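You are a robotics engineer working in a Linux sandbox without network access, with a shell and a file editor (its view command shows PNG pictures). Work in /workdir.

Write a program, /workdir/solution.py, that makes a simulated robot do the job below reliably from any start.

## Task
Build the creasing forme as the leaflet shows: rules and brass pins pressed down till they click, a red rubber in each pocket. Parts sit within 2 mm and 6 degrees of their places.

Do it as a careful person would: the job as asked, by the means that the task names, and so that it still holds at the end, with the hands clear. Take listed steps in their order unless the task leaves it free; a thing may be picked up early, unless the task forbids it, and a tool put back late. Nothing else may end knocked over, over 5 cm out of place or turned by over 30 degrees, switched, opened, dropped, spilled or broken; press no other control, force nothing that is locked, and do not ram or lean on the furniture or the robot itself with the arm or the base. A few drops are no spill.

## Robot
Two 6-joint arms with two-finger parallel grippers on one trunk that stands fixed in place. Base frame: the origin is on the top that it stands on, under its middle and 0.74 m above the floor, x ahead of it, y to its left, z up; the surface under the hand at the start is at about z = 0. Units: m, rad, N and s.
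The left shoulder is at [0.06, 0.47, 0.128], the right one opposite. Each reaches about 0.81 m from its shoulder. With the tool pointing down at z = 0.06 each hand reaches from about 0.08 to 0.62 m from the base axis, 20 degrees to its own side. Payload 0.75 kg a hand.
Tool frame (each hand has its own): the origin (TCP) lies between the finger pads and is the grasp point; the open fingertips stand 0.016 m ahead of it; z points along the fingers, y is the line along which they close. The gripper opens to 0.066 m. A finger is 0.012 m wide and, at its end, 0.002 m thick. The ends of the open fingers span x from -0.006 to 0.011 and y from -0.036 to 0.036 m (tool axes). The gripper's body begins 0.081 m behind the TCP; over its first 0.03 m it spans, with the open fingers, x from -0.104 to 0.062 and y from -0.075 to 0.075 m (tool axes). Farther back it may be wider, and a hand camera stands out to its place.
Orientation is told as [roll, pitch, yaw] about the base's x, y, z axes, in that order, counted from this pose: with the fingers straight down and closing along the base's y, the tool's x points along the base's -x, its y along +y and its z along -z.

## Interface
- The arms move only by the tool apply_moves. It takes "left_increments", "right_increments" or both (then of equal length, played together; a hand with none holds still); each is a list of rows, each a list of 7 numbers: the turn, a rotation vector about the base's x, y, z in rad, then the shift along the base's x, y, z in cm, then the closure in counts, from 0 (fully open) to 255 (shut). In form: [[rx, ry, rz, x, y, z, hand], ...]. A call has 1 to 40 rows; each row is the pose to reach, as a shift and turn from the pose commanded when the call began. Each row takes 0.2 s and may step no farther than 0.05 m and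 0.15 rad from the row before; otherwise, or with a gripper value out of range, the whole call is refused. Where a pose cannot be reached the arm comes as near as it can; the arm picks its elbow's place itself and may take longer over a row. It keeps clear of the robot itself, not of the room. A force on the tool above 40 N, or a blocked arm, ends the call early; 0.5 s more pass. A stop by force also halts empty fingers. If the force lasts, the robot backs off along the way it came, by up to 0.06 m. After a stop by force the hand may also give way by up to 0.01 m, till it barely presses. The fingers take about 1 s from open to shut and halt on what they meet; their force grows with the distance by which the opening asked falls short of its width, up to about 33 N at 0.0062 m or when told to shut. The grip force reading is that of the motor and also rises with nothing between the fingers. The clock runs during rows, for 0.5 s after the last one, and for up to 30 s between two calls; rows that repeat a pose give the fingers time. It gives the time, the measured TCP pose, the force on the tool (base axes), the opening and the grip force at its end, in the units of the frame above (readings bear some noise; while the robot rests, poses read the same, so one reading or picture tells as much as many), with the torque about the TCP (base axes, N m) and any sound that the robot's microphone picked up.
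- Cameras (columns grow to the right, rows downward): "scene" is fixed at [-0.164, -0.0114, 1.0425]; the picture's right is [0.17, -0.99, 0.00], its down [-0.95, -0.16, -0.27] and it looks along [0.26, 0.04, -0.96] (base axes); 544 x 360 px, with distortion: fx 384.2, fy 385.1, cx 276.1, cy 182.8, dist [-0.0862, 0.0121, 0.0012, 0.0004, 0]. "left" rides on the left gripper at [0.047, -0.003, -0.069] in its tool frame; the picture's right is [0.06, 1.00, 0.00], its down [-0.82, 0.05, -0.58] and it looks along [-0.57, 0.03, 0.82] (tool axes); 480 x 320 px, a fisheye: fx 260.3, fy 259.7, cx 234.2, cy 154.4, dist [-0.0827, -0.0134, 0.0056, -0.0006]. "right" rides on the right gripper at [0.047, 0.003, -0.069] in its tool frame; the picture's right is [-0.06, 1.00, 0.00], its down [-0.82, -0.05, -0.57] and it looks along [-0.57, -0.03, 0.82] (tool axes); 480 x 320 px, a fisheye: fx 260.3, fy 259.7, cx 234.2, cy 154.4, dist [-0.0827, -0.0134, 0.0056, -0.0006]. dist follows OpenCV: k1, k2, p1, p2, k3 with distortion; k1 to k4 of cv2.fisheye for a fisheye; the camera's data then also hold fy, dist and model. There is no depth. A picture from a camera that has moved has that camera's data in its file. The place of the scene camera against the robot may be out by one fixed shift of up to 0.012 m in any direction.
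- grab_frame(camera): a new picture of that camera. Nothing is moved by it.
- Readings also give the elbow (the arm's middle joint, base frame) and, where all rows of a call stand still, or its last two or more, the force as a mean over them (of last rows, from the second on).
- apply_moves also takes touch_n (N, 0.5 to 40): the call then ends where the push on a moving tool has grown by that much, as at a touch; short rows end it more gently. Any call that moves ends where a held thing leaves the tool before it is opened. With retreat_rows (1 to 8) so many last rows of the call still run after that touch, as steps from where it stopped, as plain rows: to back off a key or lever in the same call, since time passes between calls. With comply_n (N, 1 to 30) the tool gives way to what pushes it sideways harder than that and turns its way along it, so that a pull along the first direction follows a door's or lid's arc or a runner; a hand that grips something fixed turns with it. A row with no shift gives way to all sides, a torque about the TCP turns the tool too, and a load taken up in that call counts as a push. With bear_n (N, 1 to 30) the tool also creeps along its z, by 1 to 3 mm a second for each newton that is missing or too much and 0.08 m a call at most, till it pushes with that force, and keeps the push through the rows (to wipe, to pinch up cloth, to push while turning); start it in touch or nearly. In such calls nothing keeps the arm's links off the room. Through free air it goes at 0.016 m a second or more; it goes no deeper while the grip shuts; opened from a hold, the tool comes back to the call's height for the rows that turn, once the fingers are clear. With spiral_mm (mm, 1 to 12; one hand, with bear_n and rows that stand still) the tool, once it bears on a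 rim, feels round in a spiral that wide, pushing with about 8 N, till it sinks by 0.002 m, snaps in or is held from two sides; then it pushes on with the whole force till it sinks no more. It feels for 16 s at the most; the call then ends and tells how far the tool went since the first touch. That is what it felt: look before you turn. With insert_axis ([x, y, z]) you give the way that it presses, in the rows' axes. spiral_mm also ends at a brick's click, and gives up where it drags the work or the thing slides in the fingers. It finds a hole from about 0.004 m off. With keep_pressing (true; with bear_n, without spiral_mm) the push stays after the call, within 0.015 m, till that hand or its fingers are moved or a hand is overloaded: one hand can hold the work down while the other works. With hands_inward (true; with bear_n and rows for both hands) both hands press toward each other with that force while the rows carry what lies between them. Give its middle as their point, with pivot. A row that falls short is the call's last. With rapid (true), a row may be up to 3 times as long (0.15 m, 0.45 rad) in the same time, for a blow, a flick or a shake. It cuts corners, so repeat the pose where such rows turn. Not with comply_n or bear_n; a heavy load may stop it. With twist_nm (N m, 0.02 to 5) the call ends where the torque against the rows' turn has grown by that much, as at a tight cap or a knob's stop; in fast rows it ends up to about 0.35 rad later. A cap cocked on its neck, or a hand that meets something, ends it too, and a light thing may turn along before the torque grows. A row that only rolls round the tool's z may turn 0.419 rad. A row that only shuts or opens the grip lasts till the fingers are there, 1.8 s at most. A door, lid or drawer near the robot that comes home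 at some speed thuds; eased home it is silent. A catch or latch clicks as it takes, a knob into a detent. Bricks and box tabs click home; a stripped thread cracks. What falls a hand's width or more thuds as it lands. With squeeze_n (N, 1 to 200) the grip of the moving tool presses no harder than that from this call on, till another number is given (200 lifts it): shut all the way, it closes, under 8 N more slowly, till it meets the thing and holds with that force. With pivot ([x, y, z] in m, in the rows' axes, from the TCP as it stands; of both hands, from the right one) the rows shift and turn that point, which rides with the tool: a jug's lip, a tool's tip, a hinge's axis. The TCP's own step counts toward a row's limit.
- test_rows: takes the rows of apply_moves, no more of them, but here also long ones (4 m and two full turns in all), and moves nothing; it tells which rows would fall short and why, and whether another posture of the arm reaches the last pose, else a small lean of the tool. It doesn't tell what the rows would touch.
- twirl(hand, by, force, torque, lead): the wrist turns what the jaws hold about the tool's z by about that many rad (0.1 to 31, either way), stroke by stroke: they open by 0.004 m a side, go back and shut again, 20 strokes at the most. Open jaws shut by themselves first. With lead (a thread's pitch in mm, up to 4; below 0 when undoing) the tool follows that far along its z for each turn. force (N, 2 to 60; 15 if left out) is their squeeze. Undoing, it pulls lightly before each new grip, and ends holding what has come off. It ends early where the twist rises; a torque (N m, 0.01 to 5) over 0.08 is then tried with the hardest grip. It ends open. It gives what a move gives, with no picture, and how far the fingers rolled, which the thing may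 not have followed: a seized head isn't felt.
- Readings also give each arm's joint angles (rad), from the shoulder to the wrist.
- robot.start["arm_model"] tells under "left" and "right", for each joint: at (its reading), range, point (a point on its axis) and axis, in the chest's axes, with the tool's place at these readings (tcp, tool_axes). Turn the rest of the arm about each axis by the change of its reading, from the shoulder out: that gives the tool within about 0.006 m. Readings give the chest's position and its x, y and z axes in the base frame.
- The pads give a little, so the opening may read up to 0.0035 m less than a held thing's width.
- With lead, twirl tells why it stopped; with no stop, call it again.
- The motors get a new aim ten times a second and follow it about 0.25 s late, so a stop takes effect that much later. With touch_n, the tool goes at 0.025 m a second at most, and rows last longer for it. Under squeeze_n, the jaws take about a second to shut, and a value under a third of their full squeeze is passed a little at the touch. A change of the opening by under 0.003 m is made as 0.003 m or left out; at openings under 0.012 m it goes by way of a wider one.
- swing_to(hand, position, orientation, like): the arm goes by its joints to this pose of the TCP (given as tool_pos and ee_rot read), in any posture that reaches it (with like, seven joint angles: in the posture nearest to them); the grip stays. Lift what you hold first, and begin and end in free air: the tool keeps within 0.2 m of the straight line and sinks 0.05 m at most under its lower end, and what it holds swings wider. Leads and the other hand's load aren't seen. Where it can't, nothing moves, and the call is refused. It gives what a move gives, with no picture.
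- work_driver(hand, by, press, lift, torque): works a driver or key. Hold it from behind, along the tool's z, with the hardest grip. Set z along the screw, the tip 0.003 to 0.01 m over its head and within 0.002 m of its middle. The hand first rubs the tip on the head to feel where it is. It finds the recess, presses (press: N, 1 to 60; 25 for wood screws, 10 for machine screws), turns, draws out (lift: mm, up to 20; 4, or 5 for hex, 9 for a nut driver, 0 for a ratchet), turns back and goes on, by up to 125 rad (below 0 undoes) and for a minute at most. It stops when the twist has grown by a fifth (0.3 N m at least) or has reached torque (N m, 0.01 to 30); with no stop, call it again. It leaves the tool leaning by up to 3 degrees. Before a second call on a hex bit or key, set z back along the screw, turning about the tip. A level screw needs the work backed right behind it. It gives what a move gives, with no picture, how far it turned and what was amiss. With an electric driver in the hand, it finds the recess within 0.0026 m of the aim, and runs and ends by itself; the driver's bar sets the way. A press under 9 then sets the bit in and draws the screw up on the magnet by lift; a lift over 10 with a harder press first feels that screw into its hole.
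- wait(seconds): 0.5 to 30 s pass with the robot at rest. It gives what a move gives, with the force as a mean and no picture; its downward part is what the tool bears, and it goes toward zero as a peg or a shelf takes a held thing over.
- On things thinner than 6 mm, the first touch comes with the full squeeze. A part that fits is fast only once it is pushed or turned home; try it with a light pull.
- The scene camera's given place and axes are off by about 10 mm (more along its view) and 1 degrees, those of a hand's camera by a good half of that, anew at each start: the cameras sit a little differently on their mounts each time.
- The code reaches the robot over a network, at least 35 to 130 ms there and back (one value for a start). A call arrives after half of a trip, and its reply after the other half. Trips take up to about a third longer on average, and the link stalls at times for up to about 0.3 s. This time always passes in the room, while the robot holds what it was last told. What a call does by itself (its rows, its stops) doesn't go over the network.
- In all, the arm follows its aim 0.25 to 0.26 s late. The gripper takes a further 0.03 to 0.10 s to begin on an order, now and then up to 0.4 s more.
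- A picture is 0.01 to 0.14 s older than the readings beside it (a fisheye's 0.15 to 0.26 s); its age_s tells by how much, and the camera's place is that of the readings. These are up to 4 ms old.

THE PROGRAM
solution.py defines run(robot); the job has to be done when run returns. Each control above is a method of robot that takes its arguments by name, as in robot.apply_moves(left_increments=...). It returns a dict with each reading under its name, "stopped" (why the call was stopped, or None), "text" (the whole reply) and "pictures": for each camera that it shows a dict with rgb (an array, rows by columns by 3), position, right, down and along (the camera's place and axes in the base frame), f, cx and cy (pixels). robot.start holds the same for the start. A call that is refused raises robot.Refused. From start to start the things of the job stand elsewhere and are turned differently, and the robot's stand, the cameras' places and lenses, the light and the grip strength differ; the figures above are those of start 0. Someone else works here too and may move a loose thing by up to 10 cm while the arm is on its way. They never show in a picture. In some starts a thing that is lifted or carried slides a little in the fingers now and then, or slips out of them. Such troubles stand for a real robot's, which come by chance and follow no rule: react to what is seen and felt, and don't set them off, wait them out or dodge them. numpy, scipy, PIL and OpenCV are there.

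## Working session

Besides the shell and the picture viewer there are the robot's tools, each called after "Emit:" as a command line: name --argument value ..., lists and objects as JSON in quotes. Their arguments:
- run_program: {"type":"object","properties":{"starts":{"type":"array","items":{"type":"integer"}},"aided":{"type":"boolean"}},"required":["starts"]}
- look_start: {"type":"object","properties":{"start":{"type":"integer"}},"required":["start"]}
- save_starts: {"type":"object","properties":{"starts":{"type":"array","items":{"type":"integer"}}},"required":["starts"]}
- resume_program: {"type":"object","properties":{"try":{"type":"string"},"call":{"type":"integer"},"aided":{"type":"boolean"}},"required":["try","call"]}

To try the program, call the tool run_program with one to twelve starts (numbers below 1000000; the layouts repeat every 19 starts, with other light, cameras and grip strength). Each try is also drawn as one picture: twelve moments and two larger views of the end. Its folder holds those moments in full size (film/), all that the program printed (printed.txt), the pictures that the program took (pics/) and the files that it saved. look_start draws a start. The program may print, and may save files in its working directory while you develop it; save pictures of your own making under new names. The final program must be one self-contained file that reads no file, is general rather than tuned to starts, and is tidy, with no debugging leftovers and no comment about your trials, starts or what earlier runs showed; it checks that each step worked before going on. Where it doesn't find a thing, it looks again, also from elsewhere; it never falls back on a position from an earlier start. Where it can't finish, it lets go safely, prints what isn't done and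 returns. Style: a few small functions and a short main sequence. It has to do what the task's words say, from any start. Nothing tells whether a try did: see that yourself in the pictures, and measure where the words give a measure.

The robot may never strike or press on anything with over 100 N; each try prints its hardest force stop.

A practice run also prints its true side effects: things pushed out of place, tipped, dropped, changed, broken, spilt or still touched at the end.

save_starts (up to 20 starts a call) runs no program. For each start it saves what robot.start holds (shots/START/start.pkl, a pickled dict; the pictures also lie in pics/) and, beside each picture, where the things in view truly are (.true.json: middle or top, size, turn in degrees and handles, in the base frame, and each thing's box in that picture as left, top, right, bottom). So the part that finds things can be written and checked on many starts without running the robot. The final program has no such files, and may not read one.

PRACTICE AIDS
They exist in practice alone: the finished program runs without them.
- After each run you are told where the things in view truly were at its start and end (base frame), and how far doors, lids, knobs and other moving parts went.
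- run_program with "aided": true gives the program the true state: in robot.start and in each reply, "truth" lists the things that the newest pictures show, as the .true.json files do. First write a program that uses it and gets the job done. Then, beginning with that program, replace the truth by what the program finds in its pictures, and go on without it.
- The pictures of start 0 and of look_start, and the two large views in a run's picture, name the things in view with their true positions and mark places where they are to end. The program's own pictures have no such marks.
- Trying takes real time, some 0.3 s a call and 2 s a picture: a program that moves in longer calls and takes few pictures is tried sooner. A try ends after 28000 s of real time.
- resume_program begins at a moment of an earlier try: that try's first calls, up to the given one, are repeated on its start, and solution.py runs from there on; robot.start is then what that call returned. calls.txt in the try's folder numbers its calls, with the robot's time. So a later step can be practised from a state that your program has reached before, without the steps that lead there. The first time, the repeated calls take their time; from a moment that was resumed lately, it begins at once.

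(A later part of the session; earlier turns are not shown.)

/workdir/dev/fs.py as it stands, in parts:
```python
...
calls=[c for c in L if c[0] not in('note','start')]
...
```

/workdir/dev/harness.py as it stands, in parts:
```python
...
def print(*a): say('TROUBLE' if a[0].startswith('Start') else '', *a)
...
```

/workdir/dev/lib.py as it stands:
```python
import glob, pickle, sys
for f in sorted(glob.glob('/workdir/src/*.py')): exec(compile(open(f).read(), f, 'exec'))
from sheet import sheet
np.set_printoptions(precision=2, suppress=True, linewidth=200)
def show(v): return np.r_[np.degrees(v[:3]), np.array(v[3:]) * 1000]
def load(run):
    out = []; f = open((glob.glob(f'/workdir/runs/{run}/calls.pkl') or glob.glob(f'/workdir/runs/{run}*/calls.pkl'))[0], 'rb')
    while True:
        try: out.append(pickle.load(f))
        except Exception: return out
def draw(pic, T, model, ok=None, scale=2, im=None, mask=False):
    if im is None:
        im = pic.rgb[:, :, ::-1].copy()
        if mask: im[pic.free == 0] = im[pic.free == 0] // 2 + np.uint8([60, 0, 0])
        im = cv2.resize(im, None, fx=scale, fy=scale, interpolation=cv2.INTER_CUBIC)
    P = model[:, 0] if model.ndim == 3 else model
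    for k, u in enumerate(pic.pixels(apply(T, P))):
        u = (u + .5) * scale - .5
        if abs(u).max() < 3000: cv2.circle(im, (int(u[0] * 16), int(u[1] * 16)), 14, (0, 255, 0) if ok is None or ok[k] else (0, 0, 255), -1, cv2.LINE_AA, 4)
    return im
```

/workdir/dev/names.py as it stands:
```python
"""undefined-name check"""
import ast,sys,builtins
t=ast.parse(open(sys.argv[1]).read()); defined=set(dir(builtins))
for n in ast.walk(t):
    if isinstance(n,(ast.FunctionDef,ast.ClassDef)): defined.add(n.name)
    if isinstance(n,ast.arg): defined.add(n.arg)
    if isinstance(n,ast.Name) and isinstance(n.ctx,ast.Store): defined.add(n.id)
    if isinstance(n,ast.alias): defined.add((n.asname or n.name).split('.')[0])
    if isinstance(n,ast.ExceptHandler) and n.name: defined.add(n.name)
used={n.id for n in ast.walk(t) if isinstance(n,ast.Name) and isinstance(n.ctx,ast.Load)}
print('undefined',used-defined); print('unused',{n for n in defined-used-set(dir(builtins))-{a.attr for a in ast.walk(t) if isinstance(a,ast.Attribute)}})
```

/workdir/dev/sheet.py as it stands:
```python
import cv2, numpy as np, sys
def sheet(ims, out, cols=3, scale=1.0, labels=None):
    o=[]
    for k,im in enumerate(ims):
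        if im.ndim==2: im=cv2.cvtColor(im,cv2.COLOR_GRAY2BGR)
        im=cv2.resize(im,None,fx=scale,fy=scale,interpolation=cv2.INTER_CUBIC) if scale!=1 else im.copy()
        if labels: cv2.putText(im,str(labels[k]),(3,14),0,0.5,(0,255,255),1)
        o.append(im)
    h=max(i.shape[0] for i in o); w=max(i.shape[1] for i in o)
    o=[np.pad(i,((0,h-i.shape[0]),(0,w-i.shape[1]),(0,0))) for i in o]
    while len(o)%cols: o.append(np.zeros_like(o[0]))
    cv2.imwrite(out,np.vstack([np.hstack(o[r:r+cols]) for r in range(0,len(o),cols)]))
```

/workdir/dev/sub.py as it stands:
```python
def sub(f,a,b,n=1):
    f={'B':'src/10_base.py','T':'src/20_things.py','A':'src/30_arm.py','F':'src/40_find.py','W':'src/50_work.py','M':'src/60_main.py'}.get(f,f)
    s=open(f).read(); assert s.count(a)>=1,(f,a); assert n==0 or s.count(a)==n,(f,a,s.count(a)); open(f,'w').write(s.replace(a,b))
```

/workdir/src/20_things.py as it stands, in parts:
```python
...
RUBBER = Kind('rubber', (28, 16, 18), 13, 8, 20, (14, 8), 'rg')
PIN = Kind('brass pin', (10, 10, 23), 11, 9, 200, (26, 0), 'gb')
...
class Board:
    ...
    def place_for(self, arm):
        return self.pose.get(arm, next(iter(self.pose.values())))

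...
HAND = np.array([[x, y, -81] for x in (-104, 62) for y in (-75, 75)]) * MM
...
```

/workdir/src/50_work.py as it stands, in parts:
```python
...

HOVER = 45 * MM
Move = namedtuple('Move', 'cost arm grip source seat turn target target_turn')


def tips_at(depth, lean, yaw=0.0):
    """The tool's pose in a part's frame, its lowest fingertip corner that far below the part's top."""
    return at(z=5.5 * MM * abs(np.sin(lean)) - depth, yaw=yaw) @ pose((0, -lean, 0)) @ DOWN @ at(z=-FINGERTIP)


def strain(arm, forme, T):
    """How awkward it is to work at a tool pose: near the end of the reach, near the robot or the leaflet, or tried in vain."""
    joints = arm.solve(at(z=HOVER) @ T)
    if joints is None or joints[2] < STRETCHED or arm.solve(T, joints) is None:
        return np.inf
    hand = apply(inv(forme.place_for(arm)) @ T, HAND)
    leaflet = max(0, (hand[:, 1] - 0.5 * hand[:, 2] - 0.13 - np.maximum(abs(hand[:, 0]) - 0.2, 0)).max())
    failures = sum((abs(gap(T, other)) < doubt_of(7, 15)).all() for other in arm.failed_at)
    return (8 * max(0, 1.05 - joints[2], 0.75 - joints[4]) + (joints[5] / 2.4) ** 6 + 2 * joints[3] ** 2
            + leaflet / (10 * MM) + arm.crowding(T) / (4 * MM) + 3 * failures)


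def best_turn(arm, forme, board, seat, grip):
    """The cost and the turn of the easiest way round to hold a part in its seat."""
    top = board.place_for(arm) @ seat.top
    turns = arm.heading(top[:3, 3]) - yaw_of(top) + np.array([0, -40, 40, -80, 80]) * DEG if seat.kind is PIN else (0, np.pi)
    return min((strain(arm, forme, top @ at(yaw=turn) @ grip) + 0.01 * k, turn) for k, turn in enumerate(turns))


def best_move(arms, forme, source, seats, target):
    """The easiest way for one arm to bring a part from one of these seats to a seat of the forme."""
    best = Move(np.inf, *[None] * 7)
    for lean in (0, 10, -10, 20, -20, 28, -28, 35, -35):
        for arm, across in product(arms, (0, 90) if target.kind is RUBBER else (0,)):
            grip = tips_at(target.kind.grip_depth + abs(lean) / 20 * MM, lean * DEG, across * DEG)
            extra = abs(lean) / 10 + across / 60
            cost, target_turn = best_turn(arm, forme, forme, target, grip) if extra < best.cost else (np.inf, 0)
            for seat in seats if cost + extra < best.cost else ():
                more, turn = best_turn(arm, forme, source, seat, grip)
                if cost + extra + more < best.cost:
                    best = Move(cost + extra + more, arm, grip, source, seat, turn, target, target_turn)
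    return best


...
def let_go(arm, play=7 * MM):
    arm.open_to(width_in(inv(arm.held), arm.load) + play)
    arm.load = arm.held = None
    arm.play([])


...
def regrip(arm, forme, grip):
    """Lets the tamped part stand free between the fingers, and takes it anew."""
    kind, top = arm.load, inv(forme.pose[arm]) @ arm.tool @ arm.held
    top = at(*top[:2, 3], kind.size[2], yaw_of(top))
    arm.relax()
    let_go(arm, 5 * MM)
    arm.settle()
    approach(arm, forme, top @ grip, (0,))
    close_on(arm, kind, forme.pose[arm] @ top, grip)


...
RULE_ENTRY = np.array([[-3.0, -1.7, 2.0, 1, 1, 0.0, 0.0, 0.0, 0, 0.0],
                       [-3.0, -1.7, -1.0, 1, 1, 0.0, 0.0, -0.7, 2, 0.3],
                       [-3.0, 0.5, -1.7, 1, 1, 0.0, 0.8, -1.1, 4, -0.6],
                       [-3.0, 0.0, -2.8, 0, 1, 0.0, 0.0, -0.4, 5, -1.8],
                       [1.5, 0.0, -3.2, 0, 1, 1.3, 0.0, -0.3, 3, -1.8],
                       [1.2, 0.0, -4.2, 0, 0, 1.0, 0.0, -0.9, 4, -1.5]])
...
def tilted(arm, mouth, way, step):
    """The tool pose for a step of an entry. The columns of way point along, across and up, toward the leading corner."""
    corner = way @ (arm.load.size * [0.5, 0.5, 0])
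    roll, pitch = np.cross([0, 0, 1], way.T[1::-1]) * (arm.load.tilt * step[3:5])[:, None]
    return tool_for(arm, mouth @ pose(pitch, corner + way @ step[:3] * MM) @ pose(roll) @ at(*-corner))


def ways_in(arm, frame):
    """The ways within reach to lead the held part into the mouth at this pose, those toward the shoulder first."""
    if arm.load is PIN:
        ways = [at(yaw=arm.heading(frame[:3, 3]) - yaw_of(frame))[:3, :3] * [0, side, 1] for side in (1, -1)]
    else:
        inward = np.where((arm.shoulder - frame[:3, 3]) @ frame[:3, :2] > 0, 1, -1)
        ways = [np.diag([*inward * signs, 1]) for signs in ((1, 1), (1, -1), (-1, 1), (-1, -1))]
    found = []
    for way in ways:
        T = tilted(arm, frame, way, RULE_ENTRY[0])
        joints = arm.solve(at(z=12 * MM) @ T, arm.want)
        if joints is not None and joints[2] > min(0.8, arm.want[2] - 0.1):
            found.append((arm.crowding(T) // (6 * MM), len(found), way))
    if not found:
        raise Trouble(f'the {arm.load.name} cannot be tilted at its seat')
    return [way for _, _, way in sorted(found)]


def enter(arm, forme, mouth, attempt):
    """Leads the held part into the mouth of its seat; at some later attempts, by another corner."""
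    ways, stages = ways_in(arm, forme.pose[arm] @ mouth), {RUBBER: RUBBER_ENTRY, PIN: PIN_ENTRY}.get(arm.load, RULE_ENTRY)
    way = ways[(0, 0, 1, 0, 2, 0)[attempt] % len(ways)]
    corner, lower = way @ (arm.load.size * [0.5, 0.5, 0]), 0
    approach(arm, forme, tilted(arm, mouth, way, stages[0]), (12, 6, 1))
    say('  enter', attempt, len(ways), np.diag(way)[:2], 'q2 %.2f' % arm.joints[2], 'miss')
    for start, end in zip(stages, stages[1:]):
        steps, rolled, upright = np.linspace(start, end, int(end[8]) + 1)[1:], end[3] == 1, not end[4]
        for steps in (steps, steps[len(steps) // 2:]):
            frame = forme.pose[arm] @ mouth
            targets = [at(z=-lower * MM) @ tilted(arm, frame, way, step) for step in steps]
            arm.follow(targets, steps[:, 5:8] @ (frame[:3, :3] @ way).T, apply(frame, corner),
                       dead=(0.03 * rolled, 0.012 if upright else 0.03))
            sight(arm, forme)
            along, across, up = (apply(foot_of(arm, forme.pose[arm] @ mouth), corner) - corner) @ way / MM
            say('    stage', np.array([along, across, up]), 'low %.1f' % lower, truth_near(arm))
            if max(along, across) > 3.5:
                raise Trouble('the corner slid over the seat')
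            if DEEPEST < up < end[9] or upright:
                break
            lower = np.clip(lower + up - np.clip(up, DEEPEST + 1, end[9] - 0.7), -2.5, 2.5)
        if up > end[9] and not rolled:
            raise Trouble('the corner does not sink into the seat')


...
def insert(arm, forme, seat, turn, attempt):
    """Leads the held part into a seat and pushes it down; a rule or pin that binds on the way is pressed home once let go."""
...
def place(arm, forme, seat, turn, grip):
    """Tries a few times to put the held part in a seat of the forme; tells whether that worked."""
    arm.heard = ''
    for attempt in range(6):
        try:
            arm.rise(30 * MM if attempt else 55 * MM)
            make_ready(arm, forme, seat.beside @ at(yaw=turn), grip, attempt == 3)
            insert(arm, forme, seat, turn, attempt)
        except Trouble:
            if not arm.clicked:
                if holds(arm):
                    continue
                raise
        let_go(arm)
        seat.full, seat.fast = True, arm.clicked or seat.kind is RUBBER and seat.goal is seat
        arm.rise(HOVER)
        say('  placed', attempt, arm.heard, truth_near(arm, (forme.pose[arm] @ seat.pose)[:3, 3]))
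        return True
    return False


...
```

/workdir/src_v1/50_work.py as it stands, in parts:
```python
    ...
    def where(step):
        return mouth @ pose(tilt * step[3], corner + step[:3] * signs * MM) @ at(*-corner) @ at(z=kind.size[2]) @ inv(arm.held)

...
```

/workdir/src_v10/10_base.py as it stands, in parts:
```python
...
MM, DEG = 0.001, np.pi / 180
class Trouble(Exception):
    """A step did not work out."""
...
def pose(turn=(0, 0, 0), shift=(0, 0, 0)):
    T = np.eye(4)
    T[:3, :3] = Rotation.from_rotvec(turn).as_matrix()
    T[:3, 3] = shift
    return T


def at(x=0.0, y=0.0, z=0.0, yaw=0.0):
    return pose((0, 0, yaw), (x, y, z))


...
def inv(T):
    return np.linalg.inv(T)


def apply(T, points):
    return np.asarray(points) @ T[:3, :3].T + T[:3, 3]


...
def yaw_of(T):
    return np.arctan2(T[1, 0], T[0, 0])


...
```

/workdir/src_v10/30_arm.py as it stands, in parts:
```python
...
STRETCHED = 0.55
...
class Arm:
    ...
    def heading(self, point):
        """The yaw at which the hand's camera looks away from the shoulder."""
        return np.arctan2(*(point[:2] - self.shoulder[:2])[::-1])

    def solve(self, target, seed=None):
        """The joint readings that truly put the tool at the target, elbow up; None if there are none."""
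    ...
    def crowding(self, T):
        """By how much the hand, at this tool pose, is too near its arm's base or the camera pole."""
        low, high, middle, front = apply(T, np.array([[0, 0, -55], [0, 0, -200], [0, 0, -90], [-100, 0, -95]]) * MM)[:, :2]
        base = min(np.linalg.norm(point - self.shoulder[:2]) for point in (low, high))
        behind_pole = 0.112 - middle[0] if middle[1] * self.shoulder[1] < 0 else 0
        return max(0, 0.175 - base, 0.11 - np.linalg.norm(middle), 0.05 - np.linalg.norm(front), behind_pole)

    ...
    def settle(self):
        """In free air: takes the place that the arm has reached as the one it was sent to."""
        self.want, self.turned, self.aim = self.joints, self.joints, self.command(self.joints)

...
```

```bash
cd /workdir && cat src/40_find.py
```

```text
# ---------------------------------------------------------------- finding things

CELL = 3 * MM
GRID = np.stack(np.meshgrid(np.arange(-0.15, 0.75, CELL), np.arange(-0.6, 0.6, CELL), 0), -1)[:, :, 0]
WIDE, NEAR = (16, 12, 8, 5, 3, 2), (8, 5, 3, 2)


def colours(pic):
    r, g, b = np.moveaxis(cv2.GaussianBlur(pic.rgb, (0, 0), 0.7).astype(np.float32) + 4, -1, 0)
    wood = np.where(r > 250, r > 1.12 * b, (r > 1.06 * g) & (r > 1.25 * b)) & (r < 1.5 * g) & (r > 70) & (b > 0.3 * r)
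    green = (g > 1.06 * r) & (g > 1.04 * b)
    red = (r > np.interp(r, (170, 250), (1.7, 1.3)) * np.maximum(g, b)) & (r > 50)
    return [(mask & (pic.free > 0)).astype(np.float32) for mask in (wood, green, red, ~(wood | green | red) & (g > 60))]


def spot_boards(pic, size, avoid=(), steel=False):
    """Rough poses, best first, of wooden or steel rectangles of this size on the green top."""
    pixels = pic.pixels(apply(inv(pic.pose) @ at(z=BOARD_TOP), GRID))
    wood, green, _, grey = (pic.sample(mask, pixels) for mask in colours(pic))
    stuff, least = (grey, 0.5) if steel else (wood, 0.25)
    half = int(np.hypot(*size) / 2 / CELL) + 8
    u, v = np.meshgrid(*[np.arange(-half, half + 1) * CELL] * 2)
    yaws, scores = np.arange(0, 90 if size[0] == size[1] else 180, 3) * DEG, []
    for a in yaws:
        out = np.maximum(abs(u * np.cos(a) + v * np.sin(a)) - size[0] / 2, abs(v * np.cos(a) - u * np.sin(a)) - size[1] / 2)
        body, rim, ring = (m / m.sum() for m in (out < 0, (out < 0) & (out > -15 * MM), (out > 3 * MM) & (out < 20 * MM)))
        scores.append(cv2.filter2D(stuff, -1, (body + rim) / 2 - ring, borderType=cv2.BORDER_CONSTANT)
                      - cv2.filter2D(green, -1, (body + rim) / 2, borderType=cv2.BORDER_CONSTANT))
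    scores, found = np.array(scores), []
    for board in avoid:
        inside = abs(apply(inv(board.place_for(None)), GRID)[..., :2]) < board.size / 2 + 40 * MM
        scores[:, inside.all(-1)] = -1
    while len(found) < 3 and scores.max() > least:
        a, i, j = np.unravel_index(scores.argmax(), scores.shape)
        found.append(at(*GRID[i, j, :2], BOARD_TOP, yaws[a]))
        scores[:, np.linalg.norm(GRID - GRID[i, j], axis=-1) < 0.12] = -1
    return found


def spot_rubbers(pic):
    """Rough poses of red things of a rubber's size that stand on the green top."""
    _, green, red, _ = colours(pic)
    count, _, stats, centres = cv2.connectedComponentsWithStats(np.uint8(red))
    found = []
    for k in range(1, count):
        point = pic.ground(centres[k], RUBBER.size[2] / 2)
        area = stats[k, cv2.CC_STAT_AREA] * (np.linalg.norm(point - pic.pose[:3, 3]) / pic.focal[0]) ** 2
        ring = circle(at(*point[:2]), 35 * MM)[:, 0]
        if 200 < area / MM ** 2 < 1300 and pic.sample(green, pic.pixels(apply(inv(pic.pose), ring))).mean() > 0.3:
            found.append(at(*point[:2], RUBBER.size[2]))
    return found


def filled(pic, T, seat):
    """How much of a seat's part shows, by its colour, where its top belongs; None if that is out of view."""
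    length, width, _ = seat.kind.size
    probes = np.array([[[x, y, 0] for y in (-1 * MM, 0, 1 * MM, -width - 5 * MM, width + 5 * MM)] for x in np.linspace(-0.4, 0.4, 9) * length])
    pixels = pic.pixels(apply(T @ seat.top, probes))
    r, g, b = (pic.sample(channel, pixels) + 4 for channel in np.moveaxis(np.float32(pic.rgb), -1, 0))
    tint = (r - b) / (r + b)
    if seat.kind is RUBBER:
        match = r[:, 1] > 1.6 * g[:, 1]
    elif seat.kind is PIN:
        match = (tint[:, :3].max(1) > tint[:, 3:].min(1) + 0.12) & (r[:, 1] > 0.3 * r[:, 3:].max(1))
    else:
        match = (tint[:, :3].min(1) < 0.6 * tint[:, 3:].max(1)) & (r[:, :3].min(1) > 0.3 * r[:, 3:].min(1))
    in_view = pic.sample(pic.free, pixels[:, 1]) > 0
    return match[in_view].mean() if in_view.sum() > 2 else None


def agreement(pic, T, board):
    """How well the picture bears out which seats of a board are full."""
    shown = [(filled(pic, T, seat), seat.full) for seat in board.seats]
    return np.mean([0.5] + [share if full else 1 - share for share, full in shown if share is not None])


def most_hits(fits):
    return max(fits, key=lambda fit: fit.hits.sum())


def nearby(T, step):
    return [at(x * step, y * step) @ T for x, y in ((0, 0), (1, 1), (1, -1), (-1, 1), (-1, -1))]


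def viewpoint(arm, point, distance, turn=0.0, slant=22 * DEG):
    """A reachable tool pose from which the camera sees the point at this slant to the fingers' direction."""
    back = at(*distance * np.array([np.sin(slant), 0, -np.cos(slant)]) - arm.camera[:3, 3])
    views = {lean: at(*point, arm.heading(point)) @ pose((0, -lean * DEG, 0)) @ at(yaw=turn) @ DOWN @ back for lean in range(-45, 41, 5)}
    for lean in sorted(views, key=lambda lean: abs(lean + 10) + 5 * arm.crowding(views[lean]) / MM):
        joints = arm.solve(views[lean])
        if joints is not None and joints[2] > STRETCHED:
            return views[lean]
    raise Trouble('no view of a thing is within reach')


def views_of(arm, point, distance, opening, slant=22 * DEG):
    """Pictures of a place from above, the hand turned in different ways, or from as near to that as the arm gets."""
    arm.open_to(opening)
    for turn in (0, 40, -40):
        with suppress(Trouble):
            arm.travel(viewpoint(arm, point, distance, turn * DEG, slant))
        yield arm.look()


def nearest_arm(arms, T):
    return min(arms, key=lambda arm: np.linalg.norm(arm.shoulder - T[:3, 3]))


def look_around(arms):
    """Pictures of the top: the scene camera's, then the hands' from several places."""
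    for arm in arms:
        arm.park()
    yield Picture(arms[0].robot.grab_frame(camera='scene')['pictures']['scene'])
    for distance, spots in ((0.32, ((75, 0.28), (100, 0.3), (35, 0.3))), (0.42, ((0, 0.26), (15, 0.45), (55, 0.48)))):
        for arm, (bearing, reach) in product(arms, spots):
            turned = at(*arm.shoulder[:2], 0, -np.sign(arm.shoulder[1]) * bearing * DEG)
            yield next(views_of(arm, apply(turned, [reach, 0, 0]), distance, FULL_OPENING))


def search(arms, name, spot, confirm):
    """Looks around until a closer look confirms something spotted."""
    for pic in look_around(arms):
        for rough in spot(pic):
            with suppress(Trouble):
                return confirm(nearest_arm(arms, rough), rough)
    raise Trouble(f'the {name} was not found')


def levelled(T):
    return at(*T[:2, 3], BOARD_TOP, yaw_of(T))


def identify(pic, boards, rough):
    """The board that fits the picture best near a rough place, and its fit."""
    size = boards[0].size
    spots = [T for T in spot_boards(pic, size) if np.linalg.norm(gap(T, rough)[3:]) < 0.15]
    turns = np.arange(0, 360, 90 if size[0] == size[1] else 180) * DEG
    guesses = [inv(pic.pose) @ T @ at(yaw=turn) for spot in spots[:1] + [rough] for T in nearby(spot, 9 * MM) for turn in turns]
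    fits = [(board, board.fit(pic, guess, doubt_of(5, 30), WIDE)) for board in boards for guess in guesses]
    return max(fits, key=lambda pair: pair[1].hits.sum() * agreement(pic, pair[1].pose, pair[0]))


def survey(arm, boards, rough, least=0.45):
    """Looks at a place from above; gives which of the boards lies there, having found its pose."""
    for pic in views_of(arm, rough[:3, 3], 0.27, FULL_OPENING, 26 * DEG):
        board, fit = identify(pic, boards, rough)
        if fit.share < least:
            level = levelled(pic.pose @ fit.pose)
            pic.pose = level @ inv(fit.pose)
            board, fit = identify(pic, boards, level)
        say('survey', board.name, fit.hits.sum(), '%.2f %.2f' % (fit.share, agreement(pic, fit.pose, board)), show(gap(at(), arm.tool @ arm.camera @ fit.pose)))
        if fit.share > least and agreement(pic, fit.pose, board) > 0.6:
            board.pose[arm] = arm.tool @ arm.camera @ fit.pose
            return board
    raise Trouble('no board is where one seemed to be')


def survey_loose(arm, thing, rough):
    """Looks from above at the place where a rubber or a fallen rule seemed to be, and finds its pose."""
    for pic in views_of(arm, rough[:3, 3], 0.21, 40 * MM):
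        for spot in sorted(thing.spot(pic), key=lambda T: np.linalg.norm(gap(T, rough)[3:])):
            fit = most_hits(thing.fit(pic, inv(pic.pose) @ spot @ T, doubt_of(3, 6), NEAR) for T in thing.variants)
            say(thing.name, fit.hits.sum(), round(fit.share, 2), show(gap(at(), pic.pose @ fit.pose)))
            note(what='loose', pic=pic.pose, fit=fit, board=thing.name, spot=spot)
            if fit.share > thing.least:
                thing.pose = {arm: pic.pose @ fit.pose}
                return thing
    raise Trouble(f'no {thing.name} is where one seemed to be')


def sight(arm, board, wide=False):
    """Brings the arm's idea of a board's pose up to date from one picture."""
    pic, guess = arm.look(), board.place_for(arm)
    free = pic.free.copy()
    if arm.load:
        pic.hide(cv2.convexHull(np.float32(pic.pixels(apply(inv(arm.camera) @ arm.held, arm.load.corners)))), 2)

    def credible(fit):
        return arm not in board.anchor or np.linalg.norm(gap(pic.pose, board.anchor[arm] @ inv(fit.pose))[3:]) < 13 * MM

    fit = near = board.fit(pic, inv(pic.pose) @ guess, doubt_of(1, 3), NEAR)
    if wide and fit.share < 0.8:
        others = [board.fit(pic, inv(pic.pose) @ T, doubt_of(2, 15), WIDE) for T in nearby(board.anchor.get(arm, guess), 8 * MM)]
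        fit = max([near] + others, key=lambda fit: credible(fit) * fit.hits.sum() * (1.15 if fit is near else 1))
    note(what='sight', pic=pic.pose, fit=fit, board=board.name, camera=arm.camera, full=[s.full for s in board.seats], held=arm.held, load=arm.load and arm.load.name)
    say('      sight', board.name, fit.hits.sum(), '%.2f' % fit.share, show(gap(arm.tool, guess @ inv(fit.pose) @ inv(arm.camera))))
    seen = credible(fit) and (fit.share > 0.45 or fit.hits.sum() > 45 and not wide)
    if not seen and not board.fixed and (wide or fit.seen > 60):
        raise Trouble(f'the {board.name} was not seen')
    board.pose[arm], pic.free, pic.share = pic.pose @ fit.pose if seen else guess, free, fit.share
    return pic


def find_camera(arm):
    """Finds the camera's place on the gripper from how it sees the fingers."""
    pic, model = arm.look(masked=False), finger_model(arm.opening)
    shifts = np.array(list(product(range(-30, 31, 5), range(-20, 21, 5), range(-32, 33, 8)))) * MM
    guesses = [at(*shift) @ inv(arm.camera) for shift in shifts]
    fit = most_hits(fit_pose(pic, pic.light, T, model, doubt_of(0.6, 8), WIDE) for T in guesses)
    say('fingers', fit.hits.sum(), fit.share, show(gap(arm.camera, inv(fit.pose))))
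    if fit.share < 0.78:
        raise Trouble('the fingers were not seen')
    arm.camera = inv(fit.pose)


def find_offsets(arm, forme, views):
    """Finds the joints' offsets with which all views, each joint angles and a pose seen, show one level forme."""
    def misses(v):
        errors = [gap(arm.forward(q + v[:6]), at(v[6], v[7], BOARD_TOP, v[8]) @ inv(T) @ inv(arm.camera)) for q, T in views]
        return np.r_[(errors / doubt_of(0.2, 1)).ravel(), v[:6] / (3 * DEG)]

    start = forme.pose[arm]
    best = least_squares(misses, np.r_[arm.offsets, start[:2, 3], yaw_of(start)], loss='soft_l1').x
    say('offsets', np.degrees(best[:6]), best[6:8] * 1000, np.degrees(best[8]), abs(misses(best)[:-6].reshape(-1, 6)).max(0))
    arm.offsets, forme.pose[arm] = best[:6], at(best[6], best[7], BOARD_TOP, best[8])


def calibrate(arm, forme, rough):
    """Gets to know an arm and its camera from several views of the forme."""
    forme.anchor.pop(arm, None)
    survey(arm, [forme], rough, 0.55)
    views = [(arm.joints, inv(arm.tool @ arm.camera) @ forme.pose[arm])]
    arm.open_to(40 * MM)
    for count, (turn, distance, shift) in enumerate(((0, 0.18, 0.03), (-50, 0.2, 0.06), (50, 0.2, 0.06), (0, 0.2, 0.12))):
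        find_offsets(arm, forme, views)
        middle = forme.pose[arm][:3, 3]
        arm.go(viewpoint(arm, middle + shift * unit(arm.shoulder - middle) * [1, 1, 0], distance, turn * DEG, 10 * DEG))
        if not count:
            find_camera(arm)
            find_offsets(arm, forme, views)
        if sight(arm, forme, wide=True).share > 0.6:
            views.append((arm.joints, inv(arm.tool @ arm.camera) @ forme.pose[arm]))
    if len(views) < 4:
        raise Trouble('the forme was not seen well')
    find_offsets(arm, forme, views)
    forme.anchor[arm] = forme.pose[arm]
```

```bash
cd /workdir && for s in 993 974; do n=$(grep -n "^brass pin" runs/047_start$s/out.txt | head -1 | cut -d: -f1); sed -n "${n},\$p" runs/047_start$s/out.txt | grep -v "raw swing\|sight\|push \|stage\|tamp\|  hold" | cut -c1-150 | head -42; echo; done; grep -h "^brass pin" runs/04[0-7]_start*/out.txt | sed -E "s/.*\('(\w+)', [0-9.]+, ([0-9]+), array\(\[ *(-?[0-9]+).*/\1 \2 \3/" | sort | uniq -c | sort -k3n | tr '\n' ';'
```

```text
brass pin [('right', 6.3, 35, array([119.,  18.]))] False 893.9
  closed brass pin [ 0.52 -0.23 -0.13 -0.28 -0.38 -0.42] opening 0.0086
  off [ 0.    0.55  0.   -0.54  0.   -0.96]
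  failed the brass pin cannot be tilted at its seat
  off [ 0.    0.86  0.   -0.47  0.   -0.98]
  failed the brass pin cannot be tilted at its seat
  off [ 0.    1.54  0.   -0.3   0.   -1.03]
  failed the brass pin cannot be tilted at its seat
  off [ 0.    1.6   0.   -0.48  0.   -1.07]
  closed brass pin [ 0.12 -0.62  0.48  0.17 -0.21  0.73] opening 0.0086
  failed the brass pin cannot be tilted at its seat
  off [ 0.    0.75  0.   -0.92  0.    0.66]
  enter 4 2 [0. 1.] q2 0.83 miss
  pushed 5.3 left 2.8  -
  placed 4  -
checkpoint 1244
brass pin [('left', 2.0, 20, array([100., -88.]))] True 1203.7
  closed brass pin [ 0.07 -0.07 -0.04  0.54 -0.29 -0.21] opening 0.0086
  off [ 0.    0.74  0.   -0.1   0.   -3.68]
  closed brass pin [-0.03  0.53 -0.03  0.54  0.12  1.34] opening 0.0086
  enter 0 2 [0. 1.] q2 1.16 miss
  pushed 19.0 left 3.0  -
  placed 0  -
checkpoint 1315
  home 0 left
    * 1411.9 stopped in row 3 (left hand): the force on the tool passed its limit at 40 N (the readings are from after the stop); the commanded pose i
  failed stopped in row 3 (left hand): the force on the tool passed its limit at 40 N (the readings are from after the stop); the commanded pose is no
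brass pin [('left', 2.0, 20, array([100., -88.]))] True 1413.7
  closed brass pin [-0.01 -0.12  0.35 -0.72 -0.91 -0.05] opening 0.0086
  off [ 0.   -0.64  0.   -3.31  0.    2.4 ]
  enter 0 2 [0. 1.] q2 1.19 miss
    * 1454.8 heard: snap
  pushed 13.2 left -0.6 snap -
  placed 0 snap -
checkpoint 1382
brass pin [('right', 6.2, 35, array([119.,  18.]))] True 1327.5
  closed brass pin [ 0.07  0.08 -0.07  1.09 -0.12  0.02] opening 0.0086
  off [ 0.    0.31  0.    0.39  0.   -1.27]
  enter 0 2 [0. 1.] q2 0.81 miss
  pushed 19.5 left 3.1  -
  placed 0  -
checkpoint 1430

brass pin [('right', 6.2, 35, array([119.,  18.]))] False 842.7
  closed brass pin [ 0.04 -0.01 -0.02  0.3  -0.06  0.14] opening 0.0086
  off [ 0.   -0.1   0.   -0.67  0.   -0.22]
  enter 0 2 [0. 1.] q2 0.85 miss
    * 1197.9 the right forearm leant on something, up to 4 N
  pushed 8.5 left 3.5  -
  placed 0  -
checkpoint 1182
brass pin [('left', 2.0, 20, array([100., -88.]))] True 1165.8
  closed brass pin [ 0.2   0.1   0.02 -0.65  0.23 -1.73] opening 0.0086
  off [ 0.    0.02  0.   -0.58  0.   -4.66]
  closed brass pin [ 0.03  0.08 -0.06  0.21 -0.5   0.31] opening 0.0086
  enter 0 2 [0. 1.] q2 1.16 miss
  pushed 19.5 left -0.1  -
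  placed 0  -
checkpoint 1249
  home 0 left
    * 1297.6 heard: snap
  pushed 5.5 left -2.8 snap -
checkpoint 1266
brass pin [('right', 6.2, 35, array([119.,  18.]))] True 1223.5
  closed brass pin [ 0.04 -0.05  0.05  0.68 -0.62  0.13] opening 0.0086
  off [0.   0.49 0.   0.99 0.   0.1 ]
  failed the brass pin cannot be tilted at its seat
  off [ 0.    0.66  0.    0.64  0.   -0.04]
  enter 1 2 [0. 1.] q2 0.80 miss
  pushed 19.5 left 1.1  -
  placed 1  -
checkpoint 1328
  home 0 left
    * 1379.3 heard: snap
  pushed 5.5 left 1.1 snap -
checkpoint 1343
brass pin [('right', 2.1, 20, array([-85., -88.]))] True 1368.7
  closed brass pin [-0.09 -0.04  0.32  0.3  -0.96 -0.31] opening 0.0086
  off [ 0.    0.29  0.   -1.16  0.   -1.12]
  enter 0 2 [0. 1.] q2 1.10 miss
  pushed 19.5 left 2.6  -
  placed 0  -
checkpoint 1397
  home 0 right
    * 1451.1 heard: snap

     11 right 0 100;     14 right 0 119;     16 left 0 -85;     19 right 0 -85;     21 left 0 119;     23 left 0 100;      2 right 10 119;      4 left 10 119;     14 left 10 -85;     14 left 10 100;     16 right 10 -85;     18 right 10 100;      7 left 20 -85;      7 right 20 100;     15 left 20 100;     17 left 20 119;     17 right 20 -85;      1 left 28 -85;      2 left 28 100;      5 left 35 -85;      7 right 35 119;
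```

```bash
cd /workdir && grep -H "leant\|touched\|struck" runs/04[0-7]_start*/out.txt | cut -c1-170 | head -30; cat runs/047_start974/printed.txt | tail -5 | cut -c1-300; sed -n '/def brief/,/^def /p' dev/*.py | head -30
```

```text
runs/046_start955/out.txt:    * 883.9 the right forearm leant on something, up to 4 N
runs/046_start966/out.txt:    * 871.6 right hand out of reach, approached as far as the arm can: row 3 (row 3: the arm would meet the robot's body; short by 0.006 m and 0
runs/046_start966/out.txt:    * 873.4 the right forearm leant on something, up to 4 N
runs/047_start974/out.txt:    * 1197.9 the right forearm leant on something, up to 4 N
def brief(arm):
    t = ' | '.join(l for l in arm.reply['text'].split('\n') if not l.startswith(('left_', 'right_', 'chest', 'left joints', 'right joints', 'truth', 'clock', 'stops so far', 'head pan')))
    if t: say('    *', arm.reply['clock'], t)
def truth_all(arm, kind):
```

```bash
cd /workdir && grep -B7 -A3 "leant" runs/047_start974/out.txt | cut -c1-150; grep -B4 -A2 "leant" runs/046_start955/out.txt | cut -c1-150; grep -B8 -A2 "leant" runs/046_start966/out.txt | cut -c1-250; python3 - <<'E'
import pickle,numpy as np
np.set_printoptions(precision=3,suppress=True,linewidth=200)
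c=pickle.load(open('runs/047_start974/calls.pkl','rb'))
print(type(c),len(c)); 
for i,x in enumerate(c):
    r=x[-1] if isinstance(x,(tuple,list)) else x
    if isinstance(r,dict) and 'leant' in str(r.get('text','')):
        print(i,r['text'][:900])
E
cat dev/fs.py
```

```text
  off [ 0.   -0.1   0.   -0.67  0.   -0.22]
      sight forme 160 0.77 [-0.25  0.31  0.36 -1.52  1.01 -0.3 ]
      sight forme 178 0.80 [-0.45 -0.08  0.05  0.65  0.49  1.02]
      sight forme 158 0.72 [-0.15  0.04  0.03 -0.37 -0.46 -1.36]
  enter 0 2 [0. 1.] q2 0.85 miss
      sight forme 129 0.62 [ 0.28  0.24  0.44 -1.45 -0.7   0.45]
    stage [ 0.   -1.65 -2.06] low 0.0 -
    * 1197.9 the right forearm leant on something, up to 4 N
      sight forme 133 0.66 [ 0.43 -0.06  0.01  1.09  0.03  0.73]
    stage [ 0.   -1.76 -4.13] low 0.0 -
      sight forme 114 0.66 [ 0.3  -0.36 -0.59  0.99  0.16 -0.18]
  raw swing -3.0
  hold 0.587 2.0 0.0 -
  off [ 0.    0.09  0.   -1.35  0.   -0.83]
  ENTER 0 steep -1.6
    * 883.9 the right forearm leant on something, up to 4 N
      sight forme 226 0.99 [-0.31  0.32  0.56 -1.74  1.07  0.26]
      sight forme 237 1.00 [ 0.01 -0.21  0.04  0.82  0.33  0.86]
  off [ 0.    0.95  0.    0.57  0.   -3.38]
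  ENTER 2 steep 1.6
      sight forme 108 1.00 [ 0.17  0.21  0.04 -0.48  0.18  0.43]
      sight forme 107 0.99 [ 0.06 -0.01  0.09 -0.14  0.03  0.37]
      sight forme 104 0.99 [ 0.02  0.01 -0.07 -0.26  0.15  0.4 ]
  enter 2 2 [0.   0.77] q2 1.00 miss
      sight forme 96 0.99 [-0.21 -0.    0.03  0.3  -0.38 -0.32]
    stage [ 0.   -3.87 -1.01] low 0.0 -
    * 871.6 right hand out of reach, approached as far as the arm can: row 3 (row 3: the arm would meet the robot's body; short by 0.006 m and 0.0 rad) | the right forearm leant on something, up to 4 N
  failed the arm fell short
    * 873.4 the right forearm leant on something, up to 4 N
      sight forme 109 1.00 [ 0.16 -0.2   0.01  0.28 -0.07 -0.05]
      sight forme 80 1.00 [ 0.1   0.04 -0.1  -0.17  0.49  0.47]
<class 'tuple'> 3
import sys; sys.path.insert(0,'/workdir/dev')
from lib import *
L=load(sys.argv[1]); n=0; idx=[]
calls=[c for c in L if c[0] not in('note','start')]
for i,(name,kw,r) in enumerate(calls):
    if name=='apply_moves' and r.get('stopped') and 'force' in r['stopped']: idx.append(i)
for i in idx:
    for j in range(i-3,i+2):
        name,kw,r=calls[j]
        if name=='apply_moves':
            s='left' if 'left_increments' in kw else 'right'
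            print(j+1,len(kw[s+'_increments']),np.array(kw[s+'_increments'][-1]),{k:v for k,v in kw.items() if 'incr' not in k},r[s+'_tool_pos'],r[s+'_ee_rot'],r[s+'_ft_force'],np.array(r[s+'_joint angles']),r[s+'_opening'],(r['stopped'] or '')[:30])
        else: print(j+1,name,kw)
    print()
```

```bash
cd /workdir && cat > dev/lean.py <<'E'
import sys; sys.path.insert(0,'/workdir/dev')
from lib import *
np.set_printoptions(precision=3,suppress=True,linewidth=220)
for run in sys.argv[1:]:
    L=load(run)
    calls=[c for c in L if c[0] not in('note','start')]
    for i,(name,kw,r) in enumerate(calls):
        if name=='apply_moves' and 'leant' in r['text']:
            s='left' if 'left_increments' in kw else 'right'
            print(run,i+1,r[s+'_tool_pos'],r[s+'_ee_rot'],np.array(r[s+'_joint angles']),r[s+'_elbow'])
E
python3 dev/lean.py 047_start974 046_start955 046_start966; ls runs/047_start974/film | head -20; grep -l "leant" runs/0[23]*_start*/out.txt | wc -l; ls -d runs/0[23]*_start* | wc -l
```

```text
047_start974 1162 [0.3899, 0.1271, 0.0466] [-0.719, -0.52, 1.468] [ 1.229  0.953  0.     0.874 -0.834  0.84   0.384] [0.1539, -0.2068, 0.253]
046_start955 921 [0.3929, 0.1264, 0.0626] [-0.714, -0.475, 1.457] [ 1.225  0.97   0.     0.773 -0.768  0.935  0.272] [0.1551, -0.205, 0.248]
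046_start966 835 [0.0841, 0.0886, 0.0422] [-0.312, 0.132, 2.189] [ 1.646  0.778  0.     1.025 -0.349  1.3   -0.478] [0.0411, -0.2179, 0.3001]
046_start966 836 [0.0822, 0.0844, 0.0573] [-0.302, 0.155, 2.196] [ 1.651  0.764  0.     0.998 -0.344  1.361 -0.501] [0.0399, -0.22, 0.3028]
00_0s.png
01_61s.png
02_108s.png
03_173s.png
04_276s.png
05_415s.png
06_636s.png
07_782s.png
08_963s.png
09_1076s.png
10_1310s.png
11_1459s.png
1
114
```

View /workdir/runs/047_start974/film/09_1076s.png

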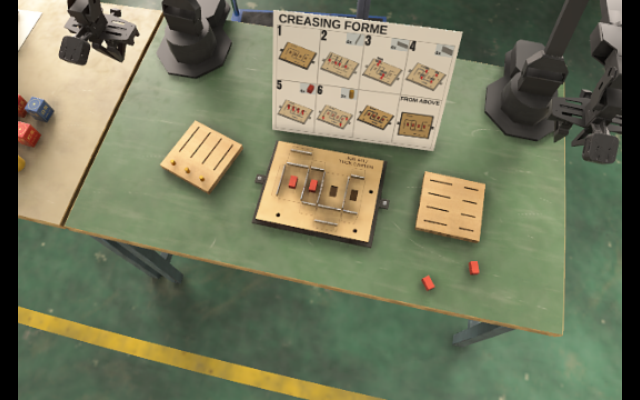

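```bash
cd /workdir && cat > /tmp/e1.py <<'E'
from sub import sub
sub('W','''HOVER = 45 * MM
''','''HOVER = 45 * MM
LEANS = (0, 10, -10, 20, -20, 28, -28, 35, -35)
''')
sub('W','''def strain(arm, forme, T):''','''def grip_of(kind, lean, across=0):
    return tips_at(kind.grip_depth + abs(lean) / 20 * MM, lean * DEG, across * DEG)


def strain(arm, forme, T):''')
sub('W','''    for lean in (0, 10, -10, 20, -20, 28, -28, 35, -35):
        for arm, across in product(arms, (0, 90) if target.kind is RUBBER else (0,)):
            grip = tips_at(target.kind.grip_depth + abs(lean) / 20 * MM, lean * DEG, across * DEG)
            extra = abs(lean) / 10 + across / 60
            cost, target_turn = best_turn(arm, forme, forme, target, grip) if extra < best.cost else (np.inf, 0)
            for seat in seats if cost + extra < best.cost else ():
                more, turn = best_turn(arm, forme, source, seat, grip)
                if cost + extra + more < best.cost:
                    best = Move(cost + extra + more, arm, grip, source, seat, turn, target, target_turn)
    return best
''','''    for lean, arm, across in product(LEANS, arms, (0, 90) if target.kind is RUBBER else (0,)):
        grip, extra = grip_of(target.kind, lean, across), abs(lean) / 10 + across / 60
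        cost, target_turn = best_turn(arm, forme, forme, target, grip) if extra < best.cost else (np.inf, 0)
        for seat in seats if cost + extra < best.cost else ():
            more, turn = best_turn(arm, forme, source, seat, grip)
            if cost + extra + more < best.cost:
                best = Move(cost + extra + more, arm, grip, source, seat, turn, target, target_turn)
    return best


def eased(arm, forme, top, grip):
    """The grip to put a pin in with: the one it was picked with, unless that leans far more than its hole calls for."""
    options = [(np.degrees(np.arccos(-grip[2, 2])) - 22, grip)] + [(abs(lean), grip_of(PIN, lean)) for lean in LEANS]
    return min(options, key=lambda option: option[0] / 10 + strain(arm, forme, forme.pose[arm] @ top @ option[1]))[1]
''')
sub('W','''    let_go(arm, 5 * MM)
    arm.settle()''','''    let_go(arm, (10 if kind is PIN else 5) * MM)
    arm.settle()''')
sub('W','''def ways_in(arm, frame):
    """The ways within reach to lead the held part into the mouth at this pose, those toward the shoulder first."""
    if arm.load is PIN:
        ways = [at(yaw=arm.heading(frame[:3, 3]) - yaw_of(frame))[:3, :3] * [0, side, 1] for side in (1, -1)]
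    else:
        inward = np.where((arm.shoulder - frame[:3, 3]) @ frame[:3, :2] > 0, 1, -1)
        ways = [np.diag([*inward * signs, 1]) for signs in ((1, 1), (1, -1), (-1, 1), (-1, -1))]
    found = []
    for way in ways:
        T = tilted(arm, frame, way, RULE_ENTRY[0])
        joints = arm.solve(at(z=12 * MM) @ T, arm.want)
        if joints is not None and joints[2] > min(0.8, arm.want[2] - 0.1):
            found.append((arm.crowding(T) // (6 * MM), len(found), way))
    if not found:
        raise Trouble(f'the {arm.load.name} cannot be tilted at its seat')
    return [way for _, _, way in sorted(found)]
''','''def ways_in(arm, forme, mouth):
    """The ways within reach to lead the held part into a mouth, best first: toward the shoulder, or for a pin off the leaflet."""
    frame, found = forme.pose[arm] @ mouth, []
    if arm.load is PIN:
        ways = [at(yaw=arm.heading(frame[:3, 3]) - yaw_of(frame))[:3, :3] * [0, side, 1] for side in (1, -1)]
        ways.sort(key=lambda way: overhang(tilted(arm, mouth, way, RULE_ENTRY[0])) // (10 * MM))
    else:
        inward = np.where((arm.shoulder - frame[:3, 3]) @ frame[:3, :2] > 0, 1, -1)
        ways = [np.diag([*inward * signs, 1]) for signs in ((1, 1), (1, -1), (-1, 1), (-1, -1))]
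    for way in ways:
        T = tilted(arm, frame, way, RULE_ENTRY[0])
        joints = arm.solve(at(z=12 * MM) @ T, arm.want)
        if joints is not None and joints[2] > STRETCHED:
            found.append((joints[2] < min(0.8, arm.want[2] - 0.1), arm.crowding(T) // (6 * MM), len(found), way))
    if not found:
        raise Trouble(f'the {arm.load.name} cannot be tilted at its seat')
    return [way for stretched, _, _, way in sorted(found) if stretched == min(found)[0]]
''')
sub('W','''ways_in(arm, forme.pose[arm] @ mouth), {''','''ways_in(arm, forme, mouth), {''')
sub('W','''def strain(arm, forme, T):''','''def overhang(T):
    """How far the hand, at this tool pose in the forme's frame, juts toward the leaflet that leans behind the forme."""
    hand = apply(T, HAND)
    return max(0, (hand[:, 1] - 0.5 * hand[:, 2] - 0.13 - np.maximum(abs(hand[:, 0]) - 0.2, 0)).max())


def strain(arm, forme, T):''')
sub('W','''    hand = apply(inv(forme.place_for(arm)) @ T, HAND)
    leaflet = max(0, (hand[:, 1] - 0.5 * hand[:, 2] - 0.13 - np.maximum(abs(hand[:, 0]) - 0.2, 0)).max())
''','')
sub('W','''            + leaflet / (10 * MM) + arm''','''            + overhang(inv(forme.place_for(arm)) @ T) / (10 * MM) + arm''')
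sub('W','''    arm.heard = ''
    for attempt in range(6):
        try:''','''    arm.heard = ''
    if seat.kind is PIN:
        grip = eased(arm, forme, seat.top @ at(yaw=turn), grip)
    for attempt in range(6):
        try:''')
E
PYTHONPATH=dev python3 /tmp/e1.py && cat dev/state.py | head -40; grep -n "checkpoint" runs/047_start975/out.txt | sed -n '17,24p' | tr '\n' ' '; cat dev/mk.sh dev/final.sh
```

```text
"""state.py RUN N -> dev/st.py with the checkpoint at call N"""
import sys, base64; sys.path.insert(0,'/workdir/dev')
from lib import *
for n,k,r in load(sys.argv[1]):
    if n=='note' and k['what']=='checkpoint' and k['state']['n']==int(sys.argv[2]):
        open('/workdir/dev/st.py','w').write('STATE = %r\n'%base64.b64encode(pickle.dumps(k['state']))); print('ok')
795:checkpoint 1009 828:checkpoint 1056 858:checkpoint 1097 891:checkpoint 1145 1109:checkpoint 1427 1132:checkpoint 1452 1175:checkpoint 1503 1188:checkpoint 1517 #!/bin/bash
cd /workdir; cat src/*.py dev/harness.py "$@" > solution.py; python3 -c "import ast;ast.parse(open('solution.py').read())"
#!/bin/bash
cd /workdir; cat src/*.py | grep -v -E '^\s*(say|note|checkpoint|brief)\(' > solution.py; python3 dev/names.py solution.py; wc -l solution.py; awk 'length>140' solution.py | wc -l
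```

```bash
cd /workdir && dev/final.sh && dev/mk.sh && cp -r src src_v11
```

```text
undefined set()
unused {'_', 'run'}
1424 solution.py
1
```

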